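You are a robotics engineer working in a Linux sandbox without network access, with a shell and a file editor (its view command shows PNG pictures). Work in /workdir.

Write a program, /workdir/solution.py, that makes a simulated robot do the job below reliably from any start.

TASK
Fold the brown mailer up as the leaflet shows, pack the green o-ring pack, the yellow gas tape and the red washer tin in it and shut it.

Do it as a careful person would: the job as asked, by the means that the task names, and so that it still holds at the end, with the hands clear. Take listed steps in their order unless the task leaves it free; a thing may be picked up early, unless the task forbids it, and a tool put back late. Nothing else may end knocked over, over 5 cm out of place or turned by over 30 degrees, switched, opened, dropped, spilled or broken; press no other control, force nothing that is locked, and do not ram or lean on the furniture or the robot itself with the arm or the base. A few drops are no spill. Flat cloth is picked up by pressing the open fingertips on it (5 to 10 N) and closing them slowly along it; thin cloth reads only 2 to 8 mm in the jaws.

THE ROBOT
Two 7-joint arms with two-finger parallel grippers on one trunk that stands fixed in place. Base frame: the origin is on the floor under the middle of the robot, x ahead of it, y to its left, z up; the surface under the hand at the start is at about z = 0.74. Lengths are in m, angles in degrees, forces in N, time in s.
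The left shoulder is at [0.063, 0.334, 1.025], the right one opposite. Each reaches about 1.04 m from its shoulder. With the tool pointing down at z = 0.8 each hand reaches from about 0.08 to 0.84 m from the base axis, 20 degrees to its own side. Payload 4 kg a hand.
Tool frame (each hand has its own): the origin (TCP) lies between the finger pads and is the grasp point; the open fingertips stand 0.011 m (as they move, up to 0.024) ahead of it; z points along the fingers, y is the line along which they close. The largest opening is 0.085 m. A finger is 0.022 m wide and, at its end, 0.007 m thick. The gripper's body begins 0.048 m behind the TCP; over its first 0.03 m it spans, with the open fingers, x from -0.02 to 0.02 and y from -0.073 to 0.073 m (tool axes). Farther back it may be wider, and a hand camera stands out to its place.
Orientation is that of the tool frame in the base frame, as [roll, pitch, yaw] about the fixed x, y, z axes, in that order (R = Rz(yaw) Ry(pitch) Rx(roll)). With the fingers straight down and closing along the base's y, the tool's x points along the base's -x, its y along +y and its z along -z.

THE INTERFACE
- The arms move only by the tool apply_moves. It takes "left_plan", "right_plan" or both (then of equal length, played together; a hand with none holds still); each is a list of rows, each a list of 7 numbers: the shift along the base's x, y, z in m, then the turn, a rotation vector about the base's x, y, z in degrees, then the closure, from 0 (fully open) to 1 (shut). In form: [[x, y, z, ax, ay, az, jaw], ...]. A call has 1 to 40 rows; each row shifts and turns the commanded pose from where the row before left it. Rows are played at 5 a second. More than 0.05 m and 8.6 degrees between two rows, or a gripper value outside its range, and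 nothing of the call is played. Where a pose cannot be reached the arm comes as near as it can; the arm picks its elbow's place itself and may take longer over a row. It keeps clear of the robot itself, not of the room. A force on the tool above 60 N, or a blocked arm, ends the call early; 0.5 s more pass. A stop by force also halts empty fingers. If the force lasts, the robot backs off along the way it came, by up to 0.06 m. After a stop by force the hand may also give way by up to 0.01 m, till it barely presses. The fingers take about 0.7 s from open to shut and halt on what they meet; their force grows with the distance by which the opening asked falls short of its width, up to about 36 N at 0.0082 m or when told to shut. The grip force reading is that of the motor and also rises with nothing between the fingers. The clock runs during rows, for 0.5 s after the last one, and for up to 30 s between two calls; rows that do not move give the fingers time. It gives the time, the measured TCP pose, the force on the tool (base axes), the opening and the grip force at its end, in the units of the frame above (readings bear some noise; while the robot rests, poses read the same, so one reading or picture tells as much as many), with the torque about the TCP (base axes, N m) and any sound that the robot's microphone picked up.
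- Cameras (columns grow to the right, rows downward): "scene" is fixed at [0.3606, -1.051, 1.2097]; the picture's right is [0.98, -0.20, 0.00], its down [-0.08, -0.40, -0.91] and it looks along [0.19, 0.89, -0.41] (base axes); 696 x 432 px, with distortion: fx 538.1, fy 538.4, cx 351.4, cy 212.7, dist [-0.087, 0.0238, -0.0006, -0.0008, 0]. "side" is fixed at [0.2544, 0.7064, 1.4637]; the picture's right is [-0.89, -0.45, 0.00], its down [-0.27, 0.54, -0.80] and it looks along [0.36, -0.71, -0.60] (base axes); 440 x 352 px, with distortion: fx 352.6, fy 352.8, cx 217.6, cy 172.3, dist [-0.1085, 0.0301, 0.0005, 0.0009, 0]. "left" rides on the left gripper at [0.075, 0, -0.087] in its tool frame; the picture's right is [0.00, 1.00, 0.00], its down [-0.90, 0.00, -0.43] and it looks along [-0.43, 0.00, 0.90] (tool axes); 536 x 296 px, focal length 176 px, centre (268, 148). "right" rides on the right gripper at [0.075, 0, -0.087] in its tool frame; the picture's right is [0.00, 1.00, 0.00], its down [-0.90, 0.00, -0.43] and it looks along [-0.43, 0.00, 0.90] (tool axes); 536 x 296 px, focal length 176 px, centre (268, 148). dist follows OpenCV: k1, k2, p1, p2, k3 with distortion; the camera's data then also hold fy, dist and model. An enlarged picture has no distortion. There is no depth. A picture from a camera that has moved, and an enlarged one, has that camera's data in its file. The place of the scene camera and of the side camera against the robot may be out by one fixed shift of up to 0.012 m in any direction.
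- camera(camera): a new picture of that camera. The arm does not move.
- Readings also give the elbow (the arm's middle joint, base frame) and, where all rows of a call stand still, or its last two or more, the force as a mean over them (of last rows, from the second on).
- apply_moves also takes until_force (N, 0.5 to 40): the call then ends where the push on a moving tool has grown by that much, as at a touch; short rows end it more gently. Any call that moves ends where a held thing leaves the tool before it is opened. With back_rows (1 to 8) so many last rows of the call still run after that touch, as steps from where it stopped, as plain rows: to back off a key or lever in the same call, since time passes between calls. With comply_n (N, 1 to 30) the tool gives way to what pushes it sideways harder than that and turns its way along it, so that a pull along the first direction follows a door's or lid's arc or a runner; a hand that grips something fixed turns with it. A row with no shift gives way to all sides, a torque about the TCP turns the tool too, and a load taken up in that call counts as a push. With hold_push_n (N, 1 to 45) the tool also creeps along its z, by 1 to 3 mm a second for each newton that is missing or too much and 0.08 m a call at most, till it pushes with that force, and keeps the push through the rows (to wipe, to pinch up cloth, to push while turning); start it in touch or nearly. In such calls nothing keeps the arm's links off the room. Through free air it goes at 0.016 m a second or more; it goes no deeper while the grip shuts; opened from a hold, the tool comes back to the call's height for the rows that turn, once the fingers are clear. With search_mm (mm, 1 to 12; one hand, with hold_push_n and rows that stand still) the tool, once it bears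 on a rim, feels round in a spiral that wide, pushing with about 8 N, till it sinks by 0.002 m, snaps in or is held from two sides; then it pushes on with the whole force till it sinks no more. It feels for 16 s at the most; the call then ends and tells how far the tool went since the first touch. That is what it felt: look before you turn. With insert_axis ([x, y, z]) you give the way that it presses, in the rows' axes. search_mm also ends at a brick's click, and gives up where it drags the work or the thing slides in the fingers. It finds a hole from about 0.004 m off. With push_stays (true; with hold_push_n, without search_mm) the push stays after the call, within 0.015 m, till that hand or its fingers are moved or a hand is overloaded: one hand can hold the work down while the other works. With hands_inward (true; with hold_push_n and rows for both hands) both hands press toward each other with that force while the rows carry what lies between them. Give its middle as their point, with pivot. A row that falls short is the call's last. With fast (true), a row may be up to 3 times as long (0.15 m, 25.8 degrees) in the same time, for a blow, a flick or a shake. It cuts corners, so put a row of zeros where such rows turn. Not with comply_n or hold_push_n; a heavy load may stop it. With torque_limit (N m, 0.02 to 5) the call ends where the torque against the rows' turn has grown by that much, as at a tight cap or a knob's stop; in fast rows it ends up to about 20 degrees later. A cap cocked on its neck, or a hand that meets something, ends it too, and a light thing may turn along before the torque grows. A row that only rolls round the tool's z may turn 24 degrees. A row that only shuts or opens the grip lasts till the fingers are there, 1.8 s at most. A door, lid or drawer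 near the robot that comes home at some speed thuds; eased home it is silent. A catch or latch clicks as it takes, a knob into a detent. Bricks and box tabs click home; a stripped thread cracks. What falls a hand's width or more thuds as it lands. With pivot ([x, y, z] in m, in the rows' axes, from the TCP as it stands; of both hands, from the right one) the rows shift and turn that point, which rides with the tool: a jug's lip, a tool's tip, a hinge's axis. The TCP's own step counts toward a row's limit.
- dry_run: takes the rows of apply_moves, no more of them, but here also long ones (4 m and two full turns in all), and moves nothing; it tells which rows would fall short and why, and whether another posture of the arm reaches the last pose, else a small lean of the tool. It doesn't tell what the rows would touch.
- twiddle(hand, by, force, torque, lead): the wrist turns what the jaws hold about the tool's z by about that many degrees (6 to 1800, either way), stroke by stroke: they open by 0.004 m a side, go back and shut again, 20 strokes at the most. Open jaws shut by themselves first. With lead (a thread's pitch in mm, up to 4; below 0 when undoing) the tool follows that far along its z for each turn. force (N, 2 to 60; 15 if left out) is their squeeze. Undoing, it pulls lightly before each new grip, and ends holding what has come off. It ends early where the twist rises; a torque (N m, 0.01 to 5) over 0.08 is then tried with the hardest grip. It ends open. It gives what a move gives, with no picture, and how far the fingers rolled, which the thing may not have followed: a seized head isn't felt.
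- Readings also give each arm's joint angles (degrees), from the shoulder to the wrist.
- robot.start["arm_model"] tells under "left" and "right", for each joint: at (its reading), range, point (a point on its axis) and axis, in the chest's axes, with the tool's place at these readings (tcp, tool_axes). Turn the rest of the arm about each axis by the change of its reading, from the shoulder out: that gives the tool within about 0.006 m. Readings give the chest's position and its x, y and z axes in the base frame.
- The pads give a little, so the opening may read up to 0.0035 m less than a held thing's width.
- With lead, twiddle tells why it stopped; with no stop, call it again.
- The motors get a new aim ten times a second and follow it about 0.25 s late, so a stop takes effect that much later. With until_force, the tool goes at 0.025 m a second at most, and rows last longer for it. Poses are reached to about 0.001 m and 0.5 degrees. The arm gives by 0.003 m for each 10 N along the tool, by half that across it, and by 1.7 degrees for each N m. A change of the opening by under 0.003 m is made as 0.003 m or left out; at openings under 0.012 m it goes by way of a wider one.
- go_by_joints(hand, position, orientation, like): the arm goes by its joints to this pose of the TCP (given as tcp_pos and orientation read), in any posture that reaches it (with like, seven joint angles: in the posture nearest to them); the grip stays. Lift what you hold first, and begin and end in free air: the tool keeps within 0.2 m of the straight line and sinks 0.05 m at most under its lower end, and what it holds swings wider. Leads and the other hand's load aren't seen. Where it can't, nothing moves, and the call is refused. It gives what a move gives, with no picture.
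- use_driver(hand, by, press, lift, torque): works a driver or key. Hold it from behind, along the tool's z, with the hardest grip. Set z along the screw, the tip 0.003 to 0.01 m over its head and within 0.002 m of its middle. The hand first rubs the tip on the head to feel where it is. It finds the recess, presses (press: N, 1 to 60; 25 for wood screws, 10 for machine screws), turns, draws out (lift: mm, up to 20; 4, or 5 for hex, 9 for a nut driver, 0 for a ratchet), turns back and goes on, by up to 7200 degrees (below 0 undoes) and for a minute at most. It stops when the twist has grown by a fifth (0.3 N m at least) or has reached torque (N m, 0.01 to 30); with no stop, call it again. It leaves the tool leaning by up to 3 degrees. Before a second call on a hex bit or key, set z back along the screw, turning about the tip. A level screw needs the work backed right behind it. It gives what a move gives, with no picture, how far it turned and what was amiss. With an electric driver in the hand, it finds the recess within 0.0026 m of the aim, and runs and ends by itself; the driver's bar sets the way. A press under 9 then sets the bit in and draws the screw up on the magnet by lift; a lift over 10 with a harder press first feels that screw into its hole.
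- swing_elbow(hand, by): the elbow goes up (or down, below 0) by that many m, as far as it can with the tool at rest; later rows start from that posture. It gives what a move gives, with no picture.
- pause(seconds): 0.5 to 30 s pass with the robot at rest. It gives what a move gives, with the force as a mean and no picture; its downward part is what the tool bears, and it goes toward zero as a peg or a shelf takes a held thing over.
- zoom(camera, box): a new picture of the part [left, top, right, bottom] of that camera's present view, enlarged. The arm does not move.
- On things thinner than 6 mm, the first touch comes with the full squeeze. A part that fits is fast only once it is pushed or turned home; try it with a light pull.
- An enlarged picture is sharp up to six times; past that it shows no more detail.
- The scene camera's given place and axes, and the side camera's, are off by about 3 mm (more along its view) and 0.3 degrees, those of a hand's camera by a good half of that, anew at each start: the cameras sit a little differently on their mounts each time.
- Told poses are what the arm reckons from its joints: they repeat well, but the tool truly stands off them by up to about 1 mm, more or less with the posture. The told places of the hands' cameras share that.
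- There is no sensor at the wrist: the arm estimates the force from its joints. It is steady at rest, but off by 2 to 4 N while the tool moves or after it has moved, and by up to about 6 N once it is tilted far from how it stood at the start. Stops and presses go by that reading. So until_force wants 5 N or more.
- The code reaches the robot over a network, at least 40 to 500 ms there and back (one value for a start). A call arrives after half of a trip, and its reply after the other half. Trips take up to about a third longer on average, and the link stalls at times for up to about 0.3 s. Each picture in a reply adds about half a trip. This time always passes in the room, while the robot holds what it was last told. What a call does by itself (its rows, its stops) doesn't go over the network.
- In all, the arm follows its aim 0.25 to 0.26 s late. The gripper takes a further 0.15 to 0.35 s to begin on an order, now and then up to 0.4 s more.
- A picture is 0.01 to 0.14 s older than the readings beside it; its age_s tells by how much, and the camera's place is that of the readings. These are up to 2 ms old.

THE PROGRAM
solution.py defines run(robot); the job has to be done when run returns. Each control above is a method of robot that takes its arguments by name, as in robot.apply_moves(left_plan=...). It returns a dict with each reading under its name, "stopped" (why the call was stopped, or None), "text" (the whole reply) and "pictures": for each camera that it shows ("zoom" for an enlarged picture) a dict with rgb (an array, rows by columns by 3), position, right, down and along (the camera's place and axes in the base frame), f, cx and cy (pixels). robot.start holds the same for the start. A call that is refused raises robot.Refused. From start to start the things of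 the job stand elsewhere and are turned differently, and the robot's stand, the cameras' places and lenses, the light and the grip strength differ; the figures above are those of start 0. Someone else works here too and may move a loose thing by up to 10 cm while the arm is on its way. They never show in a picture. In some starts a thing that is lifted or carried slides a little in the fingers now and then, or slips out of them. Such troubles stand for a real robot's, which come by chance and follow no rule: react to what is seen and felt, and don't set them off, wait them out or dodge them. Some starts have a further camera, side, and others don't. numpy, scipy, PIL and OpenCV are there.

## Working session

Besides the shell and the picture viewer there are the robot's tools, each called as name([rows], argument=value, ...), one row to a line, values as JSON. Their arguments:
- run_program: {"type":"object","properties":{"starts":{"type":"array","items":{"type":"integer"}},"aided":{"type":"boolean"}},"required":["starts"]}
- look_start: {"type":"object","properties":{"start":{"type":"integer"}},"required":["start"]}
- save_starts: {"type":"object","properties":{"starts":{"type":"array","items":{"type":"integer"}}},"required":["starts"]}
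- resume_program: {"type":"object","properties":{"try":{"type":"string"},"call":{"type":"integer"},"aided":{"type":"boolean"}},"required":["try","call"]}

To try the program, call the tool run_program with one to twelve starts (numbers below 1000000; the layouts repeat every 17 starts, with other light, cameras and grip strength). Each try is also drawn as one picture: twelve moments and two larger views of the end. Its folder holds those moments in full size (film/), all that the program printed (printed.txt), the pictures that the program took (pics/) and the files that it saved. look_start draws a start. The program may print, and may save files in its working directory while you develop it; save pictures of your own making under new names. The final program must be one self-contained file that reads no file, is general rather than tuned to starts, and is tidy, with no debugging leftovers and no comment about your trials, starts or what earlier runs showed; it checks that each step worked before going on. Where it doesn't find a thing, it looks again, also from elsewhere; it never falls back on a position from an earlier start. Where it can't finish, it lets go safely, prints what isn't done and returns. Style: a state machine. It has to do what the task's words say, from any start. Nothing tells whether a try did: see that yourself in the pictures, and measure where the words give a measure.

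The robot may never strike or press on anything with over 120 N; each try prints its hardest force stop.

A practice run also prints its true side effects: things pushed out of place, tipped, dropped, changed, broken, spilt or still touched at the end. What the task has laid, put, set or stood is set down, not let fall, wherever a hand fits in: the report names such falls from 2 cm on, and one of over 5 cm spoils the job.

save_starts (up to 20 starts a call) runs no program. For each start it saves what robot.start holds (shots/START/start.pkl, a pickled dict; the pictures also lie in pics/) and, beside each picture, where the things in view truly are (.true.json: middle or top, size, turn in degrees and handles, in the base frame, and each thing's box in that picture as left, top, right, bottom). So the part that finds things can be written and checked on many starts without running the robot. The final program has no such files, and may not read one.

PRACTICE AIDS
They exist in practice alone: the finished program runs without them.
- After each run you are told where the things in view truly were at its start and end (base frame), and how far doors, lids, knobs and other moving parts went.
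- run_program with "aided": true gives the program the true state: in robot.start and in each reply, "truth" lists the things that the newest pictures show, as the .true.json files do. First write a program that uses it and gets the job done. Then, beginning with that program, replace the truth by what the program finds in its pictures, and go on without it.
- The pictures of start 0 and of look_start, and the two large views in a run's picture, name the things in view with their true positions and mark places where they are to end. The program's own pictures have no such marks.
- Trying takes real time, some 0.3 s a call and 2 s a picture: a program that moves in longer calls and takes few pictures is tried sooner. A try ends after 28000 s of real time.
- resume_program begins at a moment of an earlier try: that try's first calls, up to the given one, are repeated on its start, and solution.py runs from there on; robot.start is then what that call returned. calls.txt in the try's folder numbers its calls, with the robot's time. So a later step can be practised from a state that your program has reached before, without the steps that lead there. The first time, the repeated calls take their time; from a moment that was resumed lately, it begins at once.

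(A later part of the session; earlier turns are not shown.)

View /tmp/m0.png

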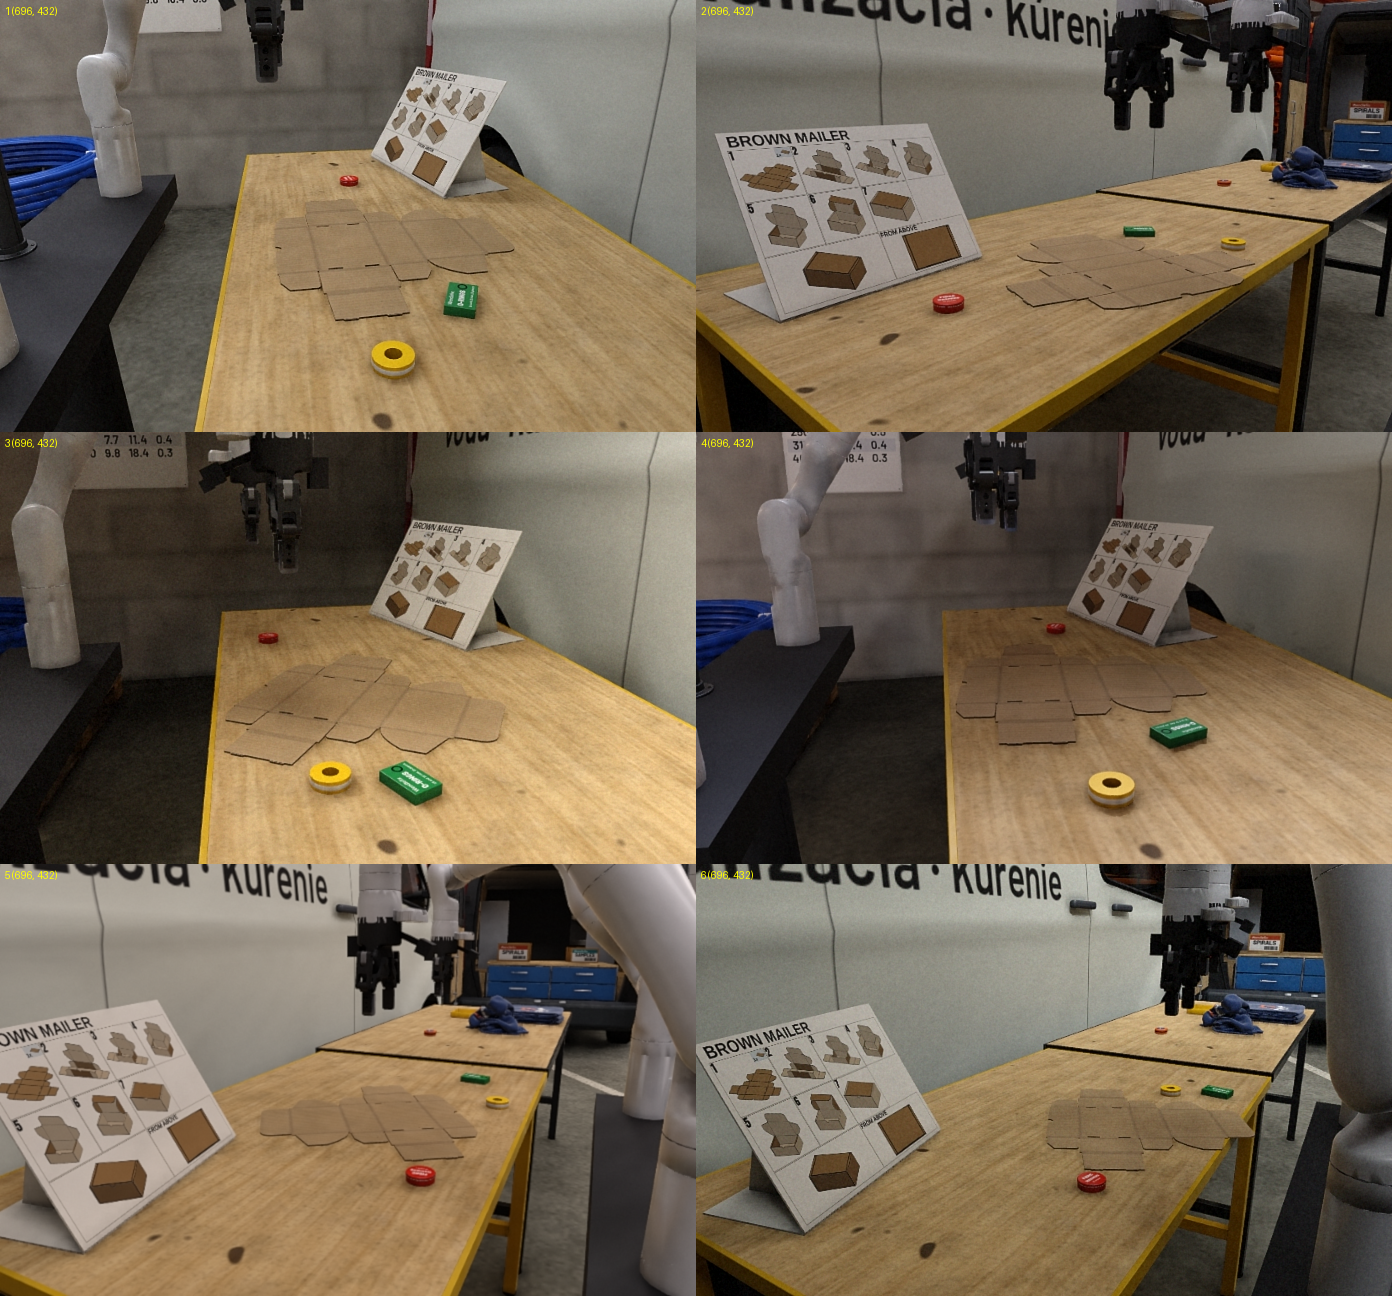

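View /tmp/m1.png

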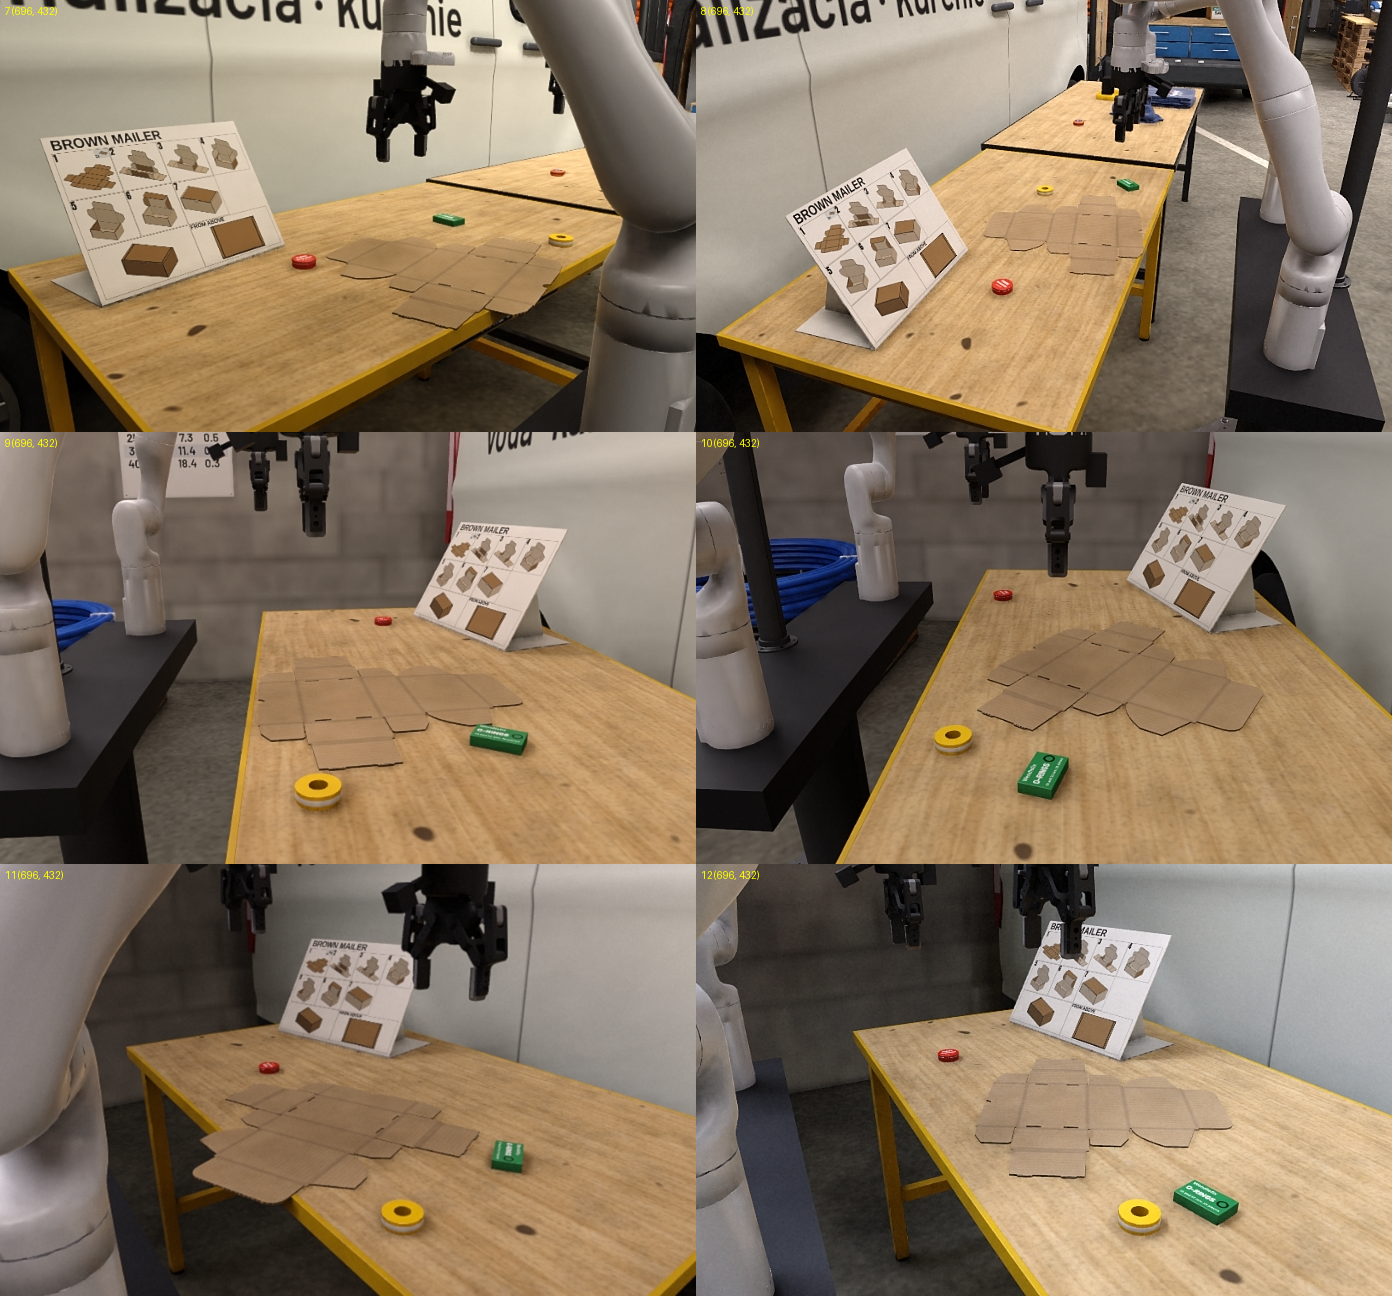

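View /tmp/m2.png

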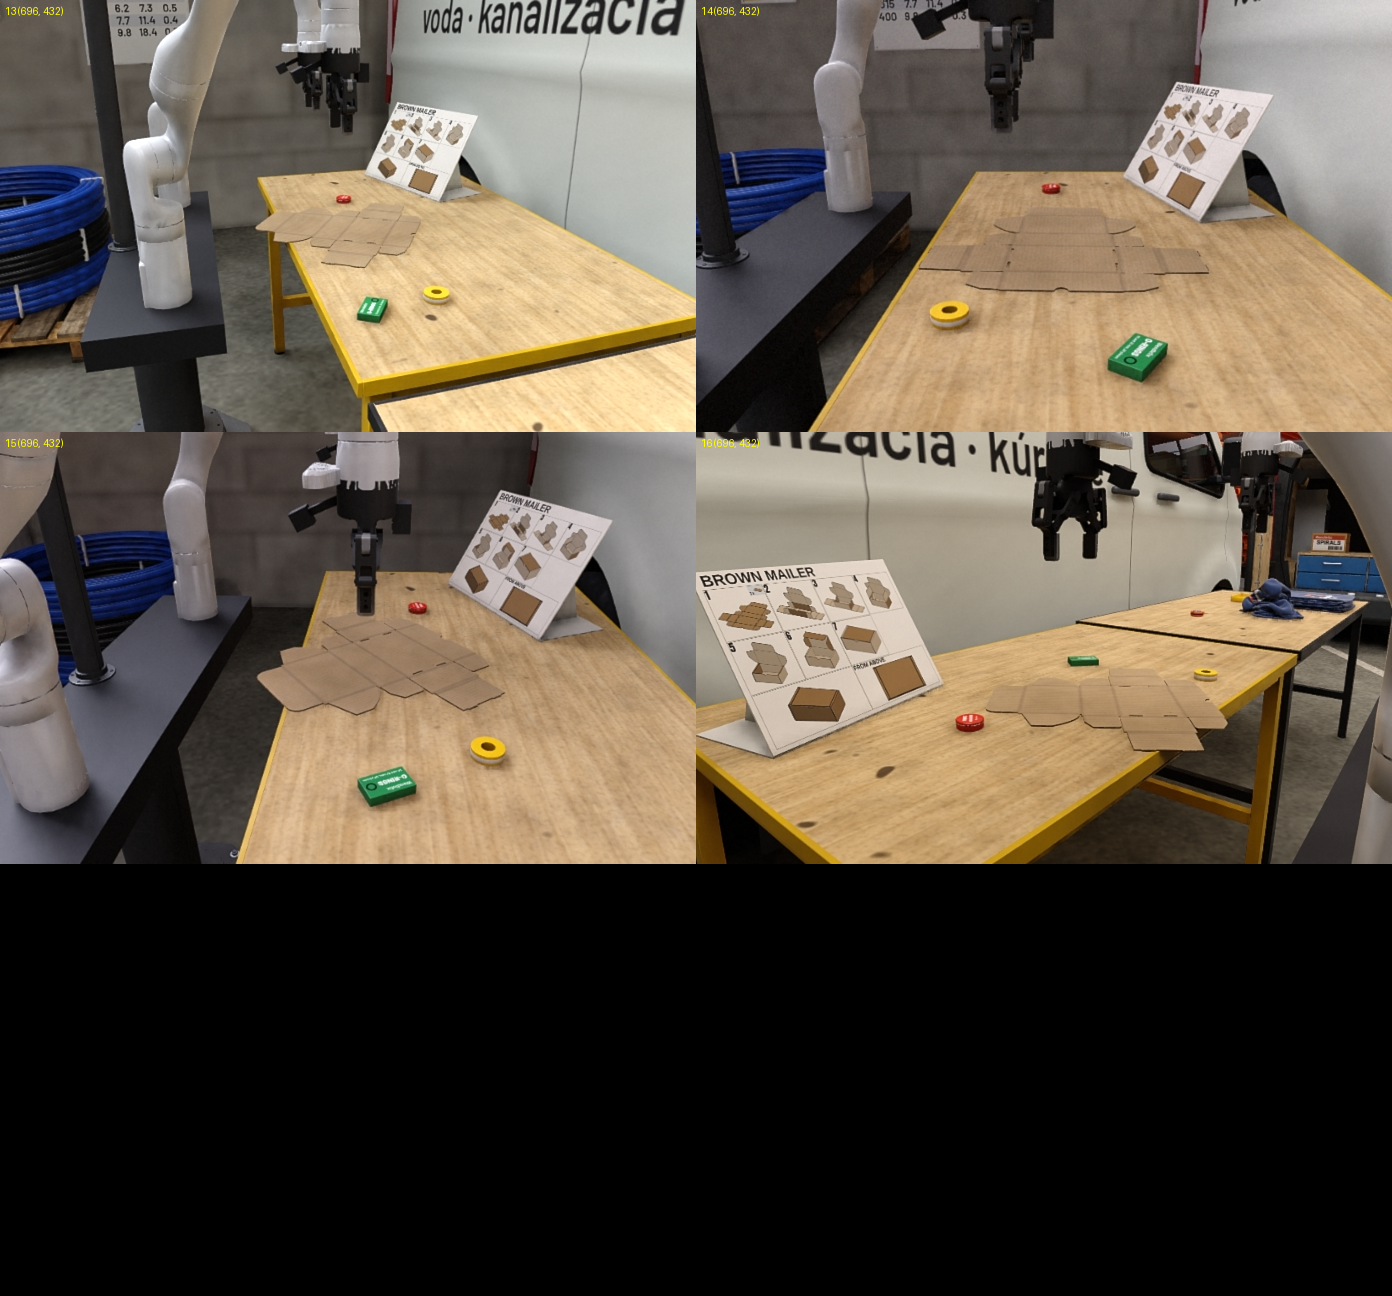

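```bash
cd /workdir; cat > solution.py <<'E'
import numpy as np
from PIL import Image
def run(robot):
    for i,b in enumerate([[20,120,150,200],[130,120,260,200],[40,185,170,265],[140,175,270,255],[70,220,200,300],[160,205,290,285]]):
        r=robot.zoom(camera='scene',box=b)
        print(r['text'], {k:(v.shape if k=='rgb' else v) for k,v in r['pictures']['zoom'].items()})
        Image.fromarray(r['pictures']['zoom']['rgb']).save(f'leaf{i}.png')
    r=robot.apply_moves(left_plan=[[0,0,0,0,0,0,1]]*3)
    print(r.keys()); print(r['text'])
    for t in r['truth'] if isinstance(r['truth'],list) else [r['truth']]: print(t)
    print(dir(robot))
E
```

```text
(no output)
```

run_program(starts=[2], aided=true)

```text
start 2: the program ran to its end; ended at 6 s after 7 calls; force stops 0; side effects: none; picture: runs/002_start2/film.png
truly, at the start (base frame, m): brown mailer middle [0.605, -0.011, 0.741], turned -111.0 degrees; green o-ring pack middle [0.77, -0.272, 0.748], turned 40.0 degrees; brown mailer inside top [0.609, -0.012, 0.743], turned -111.0 degrees; yellow gas tape middle [0.552, -0.306, 0.748], turned 136.0 degrees; red washer tin middle [0.735, 0.322, 0.748], turned -119.0 degrees; brown mailer left front ear middle [0.563, 0.135, 0.741], turned to -0.0 degrees (shut 90.0, open 0.0); brown mailer front wall middle [0.518, 0.023, 0.741], turned to 0.0 degrees (shut 90.0, open 0.0); brown mailer right inner wall middle [0.53, -0.205, 0.741], turned to 0.0 degrees (shut 90.0, open 0.0); brown mailer right wall top middle [0.544, -0.17, 0.741], turned to 0.0 degrees (shut 90.0, open 0.0); brown mailer left outer wall middle [0.653, 0.113, 0.741], turned to -0.0 degrees (shut 90.0, open 0.0); brown mailer left wall top middle [0.667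, 0.148, 0.741], turned to 0.0 degrees (shut 90.0, open 0.0); brown mailer right outer wall middle [0.557, -0.135, 0.741], turned to -0.0 degrees (shut 90.0, open 0.0); brown mailer left inner wall middle [0.68, 0.183, 0.741], turned to 0.0 degrees (shut 90.0, open 0.0); brown mailer right front ear middle [0.475, -0.091, 0.741], turned to -0.0 degrees (shut 90.0, open 0.0); brown mailer right back ear middle [0.647, -0.157, 0.741], turned to 0.0 degrees (shut 90.0, open 0.0); brown mailer left back ear middle [0.735, 0.069, 0.741], turned to 0.0 degrees (shut 90.0, open 0.0)
truly, at the end (base frame, m): brown mailer middle [0.605, -0.011, 0.741], turned -111.0 degrees; green o-ring pack middle [0.77, -0.272, 0.748], turned 40.0 degrees; brown mailer inside top [0.609, -0.012, 0.743], turned -111.0 degrees; yellow gas tape middle [0.552, -0.306, 0.748], turned 136.0 degrees; red washer tin middle [0.735, 0.322, 0.748], turned -119.0 degrees; brown mailer left front ear middle [0.563, 0.135, 0.741], turned to -0.0 degrees (shut 90.0, open 0.0); brown mailer front wall middle [0.518, 0.023, 0.741], turned to 0.0 degrees (shut 90.0, open 0.0); brown mailer right inner wall middle [0.53, -0.205, 0.741], turned to 0.0 degrees (shut 90.0, open 0.0); brown mailer right wall top middle [0.544, -0.17, 0.741], turned to 0.0 degrees (shut 90.0, open 0.0); brown mailer left outer wall middle [0.653, 0.113, 0.741], turned to -0.0 degrees (shut 90.0, open 0.0); brown mailer left wall top middle [0.667, 0.148, 0.741], turned to 0.0 degrees (shut 90.0, open 0.0); brown mailer right outer wall middle [0.557, -0.135, 0.741], turned to -0.0 degrees (shut 90.0, open 0.0); brown mailer left inner wall middle [0.68, 0.183, 0.741], turned to 0.0 degrees (shut 90.0, open 0.0); brown mailer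 right front ear middle [0.475, -0.091, 0.741], turned to -0.0 degrees (shut 90.0, open 0.0); brown mailer right back ear middle [0.647, -0.157, 0.741], turned to 0.0 degrees (shut 90.0, open 0.0); brown mailer left back ear middle [0.735, 0.069, 0.741], turned to 0.0 degrees (shut 90.0, open 0.0)
truly, parts that move: brown mailer left front ear turns from 90 (shut) to 0 (open) degrees: -0 at the start, -0 to -0 on the way, -0 at the end; brown mailer front wall turns from 90 (shut) to 0 (open) degrees: 0 at the start, 0 to 0 on the way, 0 at the end; brown mailer right inner wall turns from 90 (shut) to 0 (open) degrees: 0 at the start, 0 to 0 on the way, 0 at the end; brown mailer right wall top turns from 90 (shut) to 0 (open) degrees: 0 at the start, 0 to 0 on the way, 0 at the end; brown mailer left outer wall turns from 90 (shut) to 0 (open) degrees: -0 at the start, -0 to -0 on the way, -0 at the end; brown mailer left wall top turns from 90 (shut) to 0 (open) degrees: 0 at the start, 0 to 0 on the way, 0 at the end; brown mailer right outer wall turns from 90 (shut) to 0 (open) degrees: -0 at the start, -0 to -0 on the way, -0 at the end; brown mailer left inner wall turns from 90 (shut) to 0 (open) degrees: 0 at the start, 0 to 0 on the way, 0 at the end
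, 'centre': [0.518, 0.023, 0.741], 'moves': 'turns', 'axis': [0.36, 0.93, 0.0], 'pivot': [0.55, 0.01, 0.741], 'now': 0.0, 'shut_open': [90.0, 0.0]}
{'name': 'brown mailer right inner wall', 'centre': [0.53, -0.205, 0.741], 'handles': [[0.521, -0.23, 0.741]], 'moves': 'turns', 'axis': [-0.93, 0.36, 0.0], 'pivot': [0.542, -0.173, 0.741], 'now': 0.0, 'shut_open': [90.0, 0.0]}
{'name': 'brown mailer right wall top', 'centre': [0.544, -0.17, 0.741], 'moves': 'turns', 'axis': [-0.93, 0.36, 0.0], 'pivot': [0.545, -0.167, 0.741], 'now': 0.0, 'shut_open': [90.0, 0.0]}
{'name': 'brown mailer left outer wall', 'centre': [0.653, 0.113, 0.741], 'moves': 'turns', 'axis': [0.93, -0.36, 0.0], 'pivot': [0.64, 0.081, 0.741], 'now': -0.0, 'shut_open': [90.0, 0.0]}
{'name': 'brown mailer left wall top', 'centre': [0.667, 0.148, 0.741], 'moves': 'turns', 'axis': [0.93, -0.36, 0.0], 'pivot': [0.665, 0.145, 0.741], 'now': 0.0, 'shut_open': [90.0, 0.0]}
{'name': 'brown mailer right outer wall', 'centre': [0.557, -0.135, 0.741], 'moves': 'turns', 'axis': [-0.93, 0.36, 0.0], 'pivot': [0.57, -0.103, 0.741], 'now': -0.0, 'shut_open': [90.0, 0.0]}
{'name': 'brown mailer left inner wall', 'centre': [0.68, 0.183, 0.741], 'handles': [[0.689, 0.208, 0.741]], 'moves': 'turns', 'axis': [0.93, -0.36, 0.0], 'pivot': [0.668, 0.151, 0.741], 'now': 0.0, 'shut_open': [90.0, 0.0]}
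{'name': 'brown mailer right front ear', 'centre': [0.475, -0.091, 0.741], 'handles': [[0.472, -0.112, 0.741]], 'moves': 'turns', 'axis': [-0.93, 0.36, 0.0], 'pivot': [0.483, -0.066, 0.741], 'now': -0.0, 'shut_open': [90.0, 0.0]}
{'name': 'brown mailer right back ear', 'centre': [0.647, -0.157, 0.741], 'handles': [[0.636, -0.175, 0.741]], 'moves': 'turns', 'axis': [-0.93, 0.36, 0.0], 'pivot': [0.659, -0.133, 0.741], 'now': 0.0, 'shut_open': [90.0, 0.0]}
{'name': 'brown mailer left back ear', 'centre': [0.735, 0.069, 0.741], 'handles': [[0.739, 0.09, 0.741]], 'moves': 'turns', 'axis': [0.93, -0.36, 0.0], 'pivot': [0.727, 0.044, 0.741], 'now': 0.0, 'shut_open': [90.0, 0.0]}
['Refused', '__class__', '__delattr__', '__dict__', '__dir__', '__doc__', '__eq__', '__firstlineno__', '__format__', '__ge__', '__getattr__', '__getattribute__', '__getstate__', '__gt__', '__hash__', '__init__', '__init_subclass__', '__le__', '__lt__', '__module__', '__ne__', '__new__', '__reduce__', '__reduce_ex__', '__repr__', '__setattr__', '__sizeof__', '__static_attributes__', '__str__', '__subclasshook__', '__weakref__', '_answer', '_n', 'start']
```

```bash
cd /workdir; ls runs/002_start2 runs/002_start2/*/; cat runs/002_start2/calls.txt; grep -v "^{'name" runs/002_start2/printed.txt | cut -c1-600 | tail -40; python3 -c "
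from PIL import Image
ims=[Image.open(f'runs/002_start2/leaf{i}.png') for i in range(6)]
w,h=ims[0].size; print(w,h)
W=Image.new('RGB',(w*2,h*3))
for j,im in enumerate(ims): W.paste(im,((j%2)*w,(j//2)*h))
W.save('/tmp/m0.png')"
```

```text
runs/002_start2:
calls.txt
film
film.png
leaf0.png
leaf1.png
leaf2.png
leaf3.png
leaf4.png
leaf5.png
pics
printed.txt
solution.py

runs/002_start2/film/:
00_0s.png
01_0s.png
02_0s.png
03_6s.png
04_6s.png
05_6s.png
06_6s.png
07_6s.png
08_6s.png
09_6s.png
10_6s.png
11_6s.png

runs/002_start2/pics/:
000_left.json
000_left.png
000_right.json
000_right.png
000_scene.json
000_scene.png
000_side.json
000_side.png
001_zoom.json
001_zoom.png
002_zoom.json
002_zoom.png
003_zoom.json
003_zoom.png
004_zoom.json
004_zoom.png
005_zoom.json
005_zoom.png
006_zoom.json
006_zoom.png
1 0.2 s zoom
2 0.8 s zoom
3 1.5 s zoom
4 2.1 s zoom
5 2.8 s zoom
6 3.4 s zoom
7 6.1 s apply_moves
5.02 times; it has an f, cx and cy of its own {'position': array([0.1042, 0.7951, 1.0524]), 'right': array([-0.7496, -0.6619,  0.    ]), 'down': array([-0.1308,  0.1481, -0.9803]), 'along': array([ 0.6489, -0.7348, -0.1975]), 'f': 2699.2, 'cx': 1718.8, 'cy': 489.2, 'age_s': 0.048, 'rgb': (434, 696, 3)}
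5.22 times; it has an f, cx and cy of its own {'position': array([0.1042, 0.7951, 1.0524]), 'right': array([-0.7496, -0.6619,  0.    ]), 'down': array([-0.1308,  0.1481, -0.9803]), 'along': array([ 0.6489, -0.7348, -0.1975]), 'f': 2804.0, 'cx': 1173.6, 'cy': 495.7, 'age_s': 0.098, 'rgb': (434, 696, 3)}
5.08 times; it has an f, cx and cy of its own {'position': array([0.1042, 0.7951, 1.0524]), 'right': array([-0.7496, -0.6619,  0.    ]), 'down': array([-0.1308,  0.1481, -0.9803]), 'along': array([ 0.6489, -0.7348, -0.1975]), 'f': 2727.6, 'cx': 1624.9, 'cy': 152.2, 'age_s': 0.071, 'rgb': (434, 696, 3)}
5.25 times; it has an f, cx and cy of its own {'position': array([0.1042, 0.7951, 1.0524]), 'right': array([-0.7496, -0.6619,  0.    ]), 'down': array([-0.1308,  0.1481, -0.9803]), 'along': array([ 0.6489, -0.7348, -0.1975]), 'f': 2820.2, 'cx': 1123.8, 'cy': 204.5, 'age_s': 0.055, 'rgb': (434, 696, 3)}
5.12 times; it has an f, cx and cy of its own {'position': array([0.1042, 0.7951, 1.0524]), 'right': array([-0.7496, -0.6619,  0.    ]), 'down': array([-0.1308,  0.1481, -0.9803]), 'along': array([ 0.6489, -0.7348, -0.1975]), 'f': 2749.8, 'cx': 1475.2, 'cy': -30.9, 'age_s': 0.095, 'rgb': (434, 696, 3)}
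5.26 times; it has an f, cx and cy of its own {'position': array([0.1042, 0.7951, 1.0524]), 'right': array([-0.7496, -0.6619,  0.    ]), 'down': array([-0.1308,  0.1481, -0.9803]), 'along': array([ 0.6489, -0.7348, -0.1975]), 'f': 2829.2, 'cx': 1019.3, 'cy': 44.8, 'age_s': 0.048, 'rgb': (434, 696, 3)}
dict_keys(['stopped', 'text', 't', 'left_tcp_pos', 'left_orientation', 'left_ft_force', 'left_mean force', 'left_wrist_torque', 'left_finger_gap', 'left_finger_force', 'left_joint angles', 'left_elbow', 'right_tcp_pos', 'right_orientation', 'right_ft_force', 'right_mean force', 'right_wrist_torque', 'right_finger_gap', 'right_finger_force', 'right_joint angles', 'right_elbow', "left joints allow a turn about the tool's z of", 'chest position', 'chest axes', 'truth', 'pictures'])
t: 6.1
left_tcp_pos: [0.5276, 0.1295, 1.0211]
left_orientation: [-180.0, 0.0, -180.0]
left_ft_force: [0.1, 0.0, 0.0]
left_mean force: [0.06, 0.06, -0.05]
left_wrist_torque: [-0.03, 0.03, 0.01]
left_finger_gap: 0.0
left_finger_force: 23.9
left_joint angles: [0.0, 34.6, -42.6, 72.1, 22.9, 81.7, 139.4]
left_elbow: [0.295, 0.3369, 1.3738]
right_tcp_pos: [0.5028, -0.2057, 1.0433]
right_orientation: [-180.0, 0.2, -180.0]
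right_ft_force: [0.0, 0.0, 0.0]
right_mean force: [0.01, -0.01, 0.02]
right_wrist_torque: [-0.01, 0.01, 0.01]
right_finger_gap: 0.0853
right_finger_force: 0.1
right_joint angles: [-15.8, 29.4, -52.0, 79.5, 23.0, 81.9, 144.4]
right_elbow: [0.2521, -0.393, 1.394]
left joints allow a turn about the tool's z of: [60.0, -360.0]
chest position: [-0.0, -0.0002, 1.0248]
chest axes: [[1.0, 0.0, 0.0], [0.0, 1.0, 0.0], [0.0, 0.0, 1.0]]
['Refused', '__class__', '__delattr__', '__dict__', '__dir__', '__doc__', '__eq__', '__firstlineno__', '__format__', '__ge__', '__getattr__', '__getattribute__', '__getstate__', '__gt__', '__hash__', '__init__', '__init_subclass__', '__le__', '__lt__', '__module__', '__ne__', '__new__', '__reduce__', '__reduce_ex__', '__repr__', '__setattr__', '__sizeof__', '__static_attributes__', '__str__', '__subclasshook__', '__weakref__', '_answer', '_n', 'start']
696 434
```

View /tmp/m0.png

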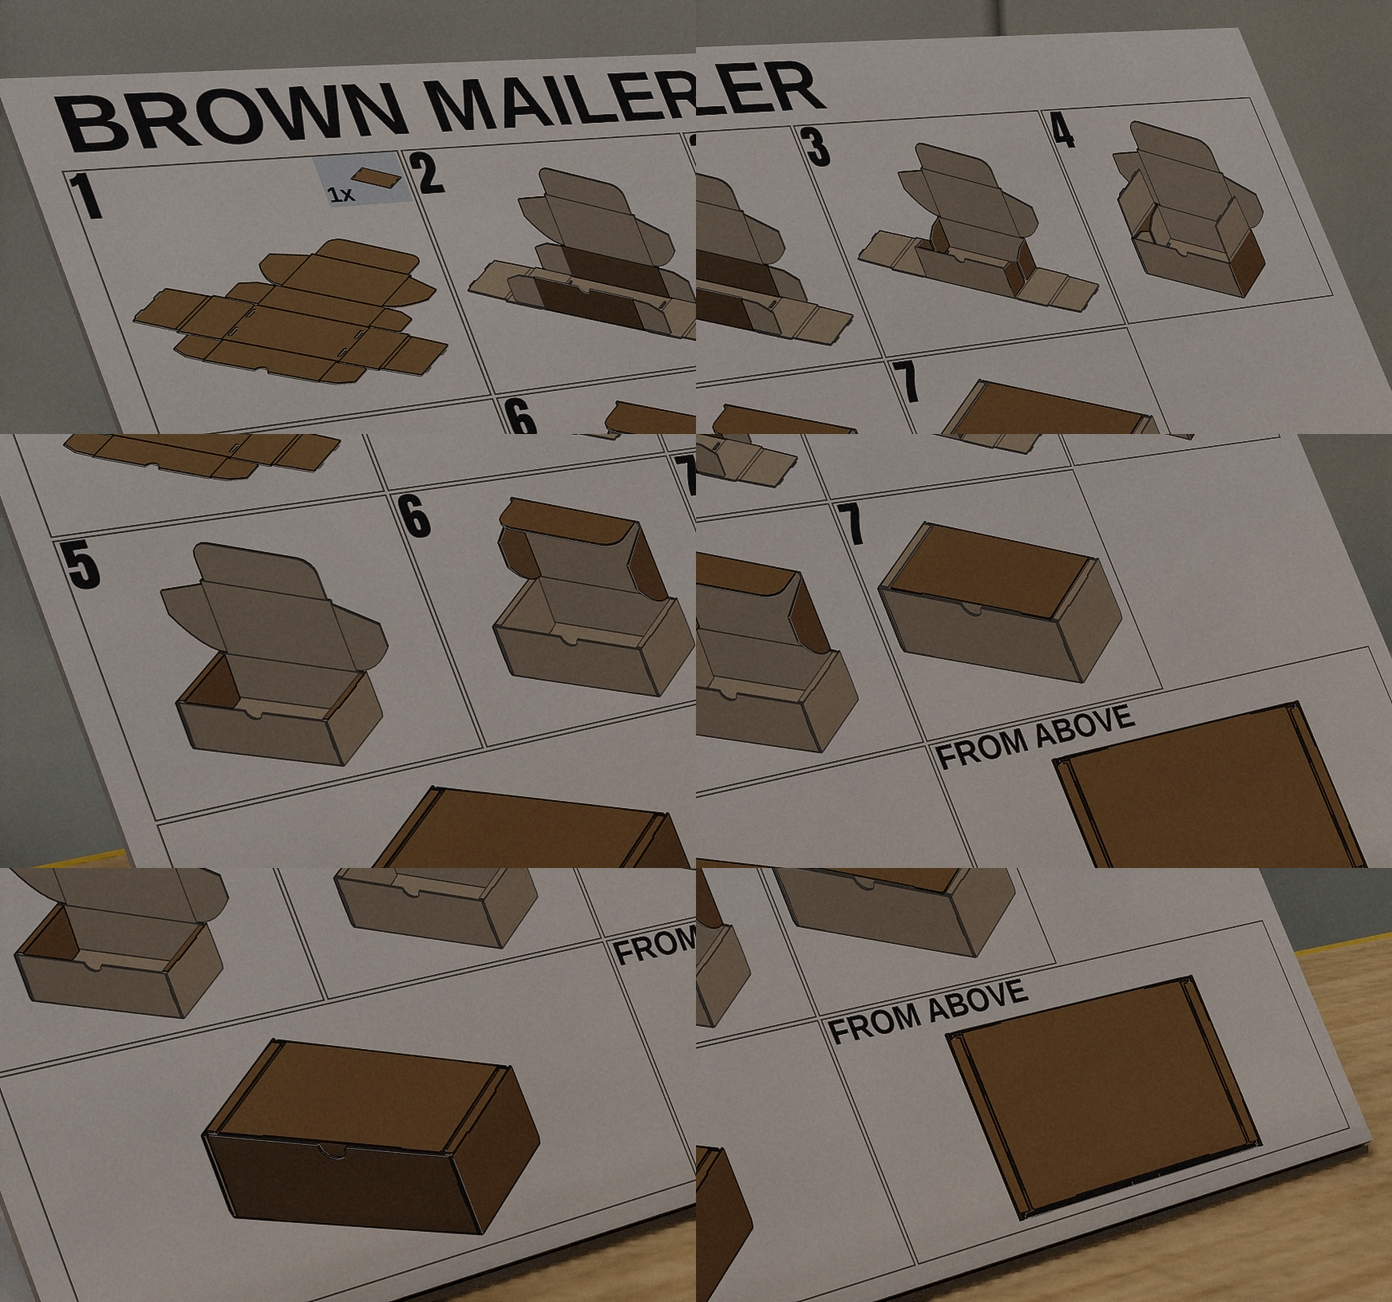

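```bash
cd /workdir; pip list 2>/dev/null | head -40; mkdir -p dev; cat > dev/lib0.py <<'E'
import numpy as np, cv2, pickle, json
from PIL import Image
from scipy.spatial.transform import Rotation as Rot

def Rz(a): return Rot.from_euler('z',a,degrees=True).as_matrix()
def Ry(a): return Rot.from_euler('y',a,degrees=True).as_matrix()
def Rx(a): return Rot.from_euler('x',a,degrees=True).as_matrix()
def Rv(ax,a): ax=np.array(ax,float); return Rot.from_rotvec(ax/np.linalg.norm(ax)*a,degrees=True).as_matrix()
DOWN=np.diag([-1.,1,-1])
A=lambda *x: np.array(x,float)
np.set_printoptions(precision=4,suppress=True,linewidth=200)

class Bot:
    def __init__(s,robot):
        s.r=robot; s.last=robot.start; s.n=0
        s.jaw={h:float(np.clip(1-s.last[h+'_finger_gap']/0.085,0,1)) for h in('left','right')}
        for h in s.jaw:
            if s.jaw[h]>0.97: s.jaw[h]=1.
        s.cmd={h:s.pose(h) for h in s.jaw}
        s.things={}; s.absorb(s.last)
    def pose(s,h):
        return np.array(s.last[h+'_tcp_pos']),Rot.from_euler('xyz',s.last[h+'_orientation'],degrees=True).as_matrix()
    def force(s,h): return np.array(s.last.get(h+'_mean force',s.last[h+'_ft_force']))
    def absorb(s,r):
        if 'left_tcp_pos' in r: s.last=r
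        if 'truth' in r:
            s.fresh={t['name'].replace('brown mailer ',''):t for t in r['truth']}
            s.things.update(s.fresh)
        return r
    def call(s,name,**k):
        s.n+=1
        return s.absorb(getattr(s.r,name)(**k))
    def angles(s,tag=''):
        m=s.fresh.get('brown mailer',{})
        print(f'[{s.n}] {tag}',m.get('centre'),m.get('yaw'),m.get('tilt'),{''.join(w[0] for w in n.split())+(n if ' ' not in n else ''):t['now'] for n,t in sorted(s.fresh.items()) if 'now' in t})
    def extra(s):
        return [l for l in s.last['text'].split('\n') if not l.startswith(('left_','right_','chest','t:','left joints','right joints'))]
    def show(s,tag='',hands=('left','right')):
        print(f'[{s.n}] t={s.last["t"]} {tag}',*[f'{h[0].upper()} p={s.pose(h)[0]} e={(s.pose(h)[0]-s.cmd[h][0])*1000} F={s.force(h).round(1)} g={s.last[h+"_finger_gap"]}' for h in hands],s.extra() or '')
    def path(s,step=0.03,turn=7.,hold=0,raw=None,**hands):
        """hands: left=[(p,R,jaw),...] same number of waypoints"""
        kw=raw or {}
        n=len(next(iter(hands.values())))
        rows={h:[] for h in hands}; cur={h:(*s.cmd[h],s.jaw[h]) for h in hands}; marks=[]
        for i in range(n):
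            tg={}
            for h in hands:
                w=tuple(hands[h][i])+(None,)*3
                tg[h]=tuple(c if x is None else x for x,c in zip(w,cur[h]))
            d={h:(np.array(tg[h][0])-cur[h][0],Rot.from_matrix(tg[h][1]@cur[h][1].T).as_rotvec(degrees=True)) for h in hands}
            k=max(1,*[int(np.ceil(max(np.linalg.norm(a)/step,np.linalg.norm(b)/turn)-1e-6)) for a,b in d.values()])
            for h in hands:
                for j in range(k):
                    rows[h].append([*(d[h][0]/k),*(d[h][1]/k),float(cur[h][2]+(tg[h][2]-cur[h][2])*(j+1)/k)])
                cur[h]=(np.array(tg[h][0],float),tg[h][1],tg[h][2])
        for h in hands: rows[h]+=[[0,0,0,0,0,0,float(cur[h][2])]]*hold
        N=len(rows[h])
        for i in range(0,N,40):
            r=s.call('apply_moves',**{h+'_plan':[[float(x) for x in q] for q in rows[h][i:i+40]] for h in hands},**kw)
            if r['stopped']: break
        for h in hands:
            s.jaw[h]=cur[h][2]
            s.cmd[h]=s.pose(h) if (r['stopped'] or 'hold_push_n' in kw or 'comply_n' in kw) else cur[h][:2]
        return r
    def go(s,h,p=None,R=None,jaw=None,step=0.04,turn=8.,hold=0,**kw):
        return s.path(step=step,turn=turn,hold=hold,raw=kw,**{h:[(p,R,jaw)]})
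    def snap(s,cam,name=None,box=None):
        r=s.call('zoom',camera=cam,box=[int(x) for x in box]) if box is not None else s.call('camera',camera=cam)
        pic=r['pictures']['zoom' if box is not None else cam]
        if name: Image.fromarray(pic['rgb']).save(name+'.png'); pickle.dump(pic,open(name+'.pkl','wb'))
        return pic
    def snap_at(s,cam,P,half,name=None):
        c=s.r.start['pictures'][cam] if cam in s.r.start.get('pictures',{}) else s.cams[cam]
        d=np.array(P)-c['position']; z=d@c['along']
        x,y=c['cx']+c['f']*(d@c['right'])/z,c['cy']+c['f']*(d@c['down'])/z; w=half*c['f']/z
        H,W=c['rgb'].shape[:2]
        return s.snap(cam,name,[max(0,x-w),max(0,y-w*H/W),min(W,x+w),min(H,y+w*H/W)])
E
cat > dev/mk.sh <<'E'
#!/bin/bash
cd /workdir; cat "$@" > solution.py; python3 -m py_compile solution.py
E
chmod +x dev/mk.sh
cat > dev/e1.py <<'E'
def run(robot):
    b=Bot(robot)
    m=b.things['brown mailer']; c=A(*m['centre']); print(m)
    b.go('left',A(0.45,0.35,1.08))
    # camera looking straight down
    R=Ry(25.5)@DOWN
    b.go('right',A(0.56,-0.06,1.0),R); b.show()
    p=b.snap('right','top'); print({k:v for k,v in p.items() if k!='rgb'}); b.angles()
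    k=0
    for x,y in [(0.48,-0.17),(0.48,0.06),(0.62,-0.17),(0.62,0.06),(0.76,-0.12),(0.76,0.02)]:
        b.go('right',A(x,y,0.92),R); b.show()
        b.snap('right',f'z{k}',[168,58,368,188]); b.angles(); k+=1
    for n,t in b.things.items(): print(n,t)
    b.go('right',A(0.6,-0.2,0.92),DOWN,1.)
    b.snap_at('scene',A(0.6,-0.2,0.97),0.2,'g0'); b.snap('right','g1')
    b.go('right',None,Rz(90)@DOWN,1.)
    b.snap_at('scene',A(0.6,-0.2,0.97),0.2,'g2')
    b.snap_at('scene',A(0.6,-0.2,0.93),0.08,'g3')
    b.go('right',None,None,0.)
    b.snap_at('scene',A(0.6,-0.2,0.97),0.2,'g4')
E
dev/mk.sh dev/lib0.py dev/e1.py
```

```text
(no output)
```

run_program(starts=[1], aided=true)

```text
start 1: the program ran to its end; ended at 26 s after 23 calls; force stops 0; side effects: none; picture: runs/003_start1/film.png
truly, at the start (base frame, m): brown mailer middle [0.564, -0.061, 0.741], turned -89.0 degrees; green o-ring pack middle [0.703, -0.289, 0.748], turned 65.0 degrees; brown mailer inside top [0.568, -0.061, 0.743], turned -89.0 degrees; yellow gas tape middle [0.573, -0.407, 0.748], turned -91.0 degrees; red washer tin middle [0.624, 0.303, 0.748], turned 99.0 degrees; brown mailer left front ear middle [0.469, 0.058, 0.741], turned to -0.0 degrees (shut 90.0, open 0.0); brown mailer left outer wall middle [0.561, 0.072, 0.741], turned to -0.0 degrees (shut 90.0, open 0.0); brown mailer left wall top middle [0.56, 0.11, 0.741], turned to 0.0 degrees (shut 90.0, open 0.0); brown mailer left inner wall middle [0.559, 0.147, 0.741], turned to 0.0 degrees (shut 90.0, open 0.0); brown mailer front wall middle [0.47, -0.063, 0.741], turned to 0.0 degrees (shut 90.0, open 0.0); brown mailer right inner wall middle [0.568, -0.269, 0.741], turned to 0.0 degrees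 (shut 90.0, open 0.0); brown mailer right front ear middle [0.474, -0.184, 0.741], turned to -0.0 degrees (shut 90.0, open 0.0); brown mailer right wall top middle [0.568, -0.232, 0.741], turned to 0.0 degrees (shut 90.0, open 0.0); brown mailer right outer wall middle [0.567, -0.194, 0.741], turned to -0.0 degrees (shut 90.0, open 0.0); brown mailer left back ear middle [0.653, 0.062, 0.741], turned to 0.0 degrees (shut 90.0, open 0.0); brown mailer back wall middle [0.657, -0.059, 0.741], turned to -0.0 degrees (shut 90.0, open 0.0)
truly, at the end (base frame, m): brown mailer middle [0.564, -0.061, 0.741], turned -89.0 degrees; green o-ring pack middle [0.703, -0.289, 0.748], turned 65.0 degrees; brown mailer inside top [0.568, -0.061, 0.743], turned -89.0 degrees; yellow gas tape middle [0.573, -0.407, 0.748], turned -91.0 degrees; red washer tin middle [0.624, 0.303, 0.748], turned 99.0 degrees; brown mailer right inner wall middle [0.568, -0.269, 0.741], turned to 0.0 degrees (shut 90.0, open 0.0); brown mailer right front ear middle [0.474, -0.184, 0.741], turned to -0.0 degrees (shut 90.0, open 0.0); brown mailer right wall top middle [0.568, -0.232, 0.741], turned to 0.0 degrees (shut 90.0, open 0.0); brown mailer right outer wall middle [0.567, -0.194, 0.741], turned to -0.0 degrees (shut 90.0, open 0.0); brown mailer right back ear middle [0.659, -0.18, 0.741], turned to 0.0 degrees (shut 90.0, open 0.0); brown mailer front wall middle [0.47, -0.063, 0.741], turned to 0.0 degrees (shut 90.0, open 0.0); brown mailer back wall middle [0.657, -0.059, 0.741], turned to -0.0 degrees (shut 90.0, open 0.0); brown mailer right lid wing middle [0.752, -0.169, 0.741], turned to 0.0 degrees (shut 90.0, open 0.0); brown mailer left inner wall middle [0.559, 0.147, 0.741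], turned to 0.0 degrees (shut 90.0, open 0.0); brown mailer left front ear middle [0.469, 0.058, 0.741], turned to -0.0 degrees (shut 90.0, open 0.0); brown mailer left wall top middle [0.56, 0.11, 0.741], turned to 0.0 degrees (shut 90.0, open 0.0)
truly, parts that move: brown mailer left front ear turns from 90 (shut) to 0 (open) degrees: -0 at the start, -0 to -0 on the way, -0 at the end; brown mailer left outer wall turns from 90 (shut) to 0 (open) degrees: -0 at the start, -0 to -0 on the way, -0 at the end; brown mailer left wall top turns from 90 (shut) to 0 (open) degrees: 0 at the start, 0 to 0 on the way, 0 at the end; brown mailer left inner wall turns from 90 (shut) to 0 (open) degrees: 0 at the start, 0 to 0 on the way, 0 at the end; brown mailer front wall turns from 90 (shut) to 0 (open) degrees: 0 at the start, 0 to 0 on the way, 0 at the end; brown mailer right inner wall turns from 90 (shut) to 0 (open) degrees: 0 at the start, 0 to 0 on the way, 0 at the end; brown mailer right front ear turns from 90 (shut) to 0 (open) degrees: -0 at the start, -0 to -0 on the way, -0 at the end; brown mailer right wall top turns from 90 (shut) to 0 (open) degrees: 0 at the start, 0 to 0 on the way, 0 at the end
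hut_open': [90.0, 0.0]}
right inner wall {'name': 'brown mailer right inner wall', 'centre': [0.568, -0.269, 0.741], 'handles': [[0.569, -0.295, 0.741]], 'moves': 'turns', 'axis': [-1.0, -0.02, 0.0], 'pivot': [0.568, -0.235, 0.741], 'now': 0.0, 'shut_open': [90.0, 0.0]}
right front ear {'name': 'brown mailer right front ear', 'centre': [0.474, -0.184, 0.741], 'handles': [[0.479, -0.205, 0.741]], 'moves': 'turns', 'axis': [-1.0, -0.02, 0.0], 'pivot': [0.472, -0.158, 0.741], 'now': -0.0, 'shut_open': [90.0, 0.0]}
right wall top {'name': 'brown mailer right wall top', 'centre': [0.568, -0.232, 0.741], 'moves': 'turns', 'axis': [-1.0, -0.02, 0.0], 'pivot': [0.568, -0.228, 0.741], 'now': 0.0, 'shut_open': [90.0, 0.0]}
right outer wall {'name': 'brown mailer right outer wall', 'centre': [0.567, -0.194, 0.741], 'moves': 'turns', 'axis': [-1.0, -0.02, 0.0], 'pivot': [0.566, -0.159, 0.741], 'now': -0.0, 'shut_open': [90.0, 0.0]}
left back ear {'name': 'brown mailer left back ear', 'centre': [0.653, 0.062, 0.741], 'handles': [[0.649, 0.083, 0.741]], 'moves': 'turns', 'axis': [1.0, 0.02, 0.0], 'pivot': [0.656, 0.036, 0.741], 'now': 0.0, 'shut_open': [90.0, 0.0]}
back wall {'name': 'brown mailer back wall', 'centre': [0.657, -0.059, 0.741], 'moves': 'turns', 'axis': [0.02, -1.0, 0.0], 'pivot': [0.623, -0.06, 0.741], 'now': -0.0, 'shut_open': [90.0, 0.0]}
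right back ear {'name': 'brown mailer right back ear', 'centre': [0.659, -0.18, 0.741], 'handles': [[0.655, -0.201, 0.741]], 'moves': 'turns', 'axis': [-1.0, -0.02, 0.0], 'pivot': [0.66, -0.154, 0.741], 'now': 0.0, 'shut_open': [90.0, 0.0]}
right lid wing {'name': 'brown mailer right lid wing', 'centre': [0.752, -0.169, 0.741], 'handles': [[0.764, -0.195, 0.741]], 'moves': 'turns', 'axis': [-1.0, -0.02, 0.0], 'pivot': [0.749, -0.144, 0.741], 'now': 0.0, 'shut_open': [90.0, 0.0]}
lid {'name': 'brown mailer lid', 'centre': [0.749, -0.057, 0.741], 'moves': 'turns', 'axis': [0.02, -1.0, 0.0], 'pivot': [0.692, -0.058, 0.741], 'now': -0.0, 'shut_open': [90.0, 0.0]}
left lid wing {'name': 'brown mailer left lid wing', 'centre': [0.747, 0.056, 0.741], 'handles': [[0.758, 0.082, 0.741]], 'moves': 'turns', 'axis': [1.0, 0.02, 0.0], 'pivot': [0.745, 0.03, 0.741], 'now': 0.0, 'shut_open': [90.0, 0.0]}
tuck flap {'name': 'brown mailer tuck flap', 'centre': [0.837, -0.055, 0.741], 'handles': [[0.86, -0.054, 0.741]], 'moves': 'turns', 'axis': [0.02, -1.0, 0.0], 'pivot': [0.806, -0.055, 0.741], 'now': -0.0, 'shut_open': [90.0, 0.0]}
```

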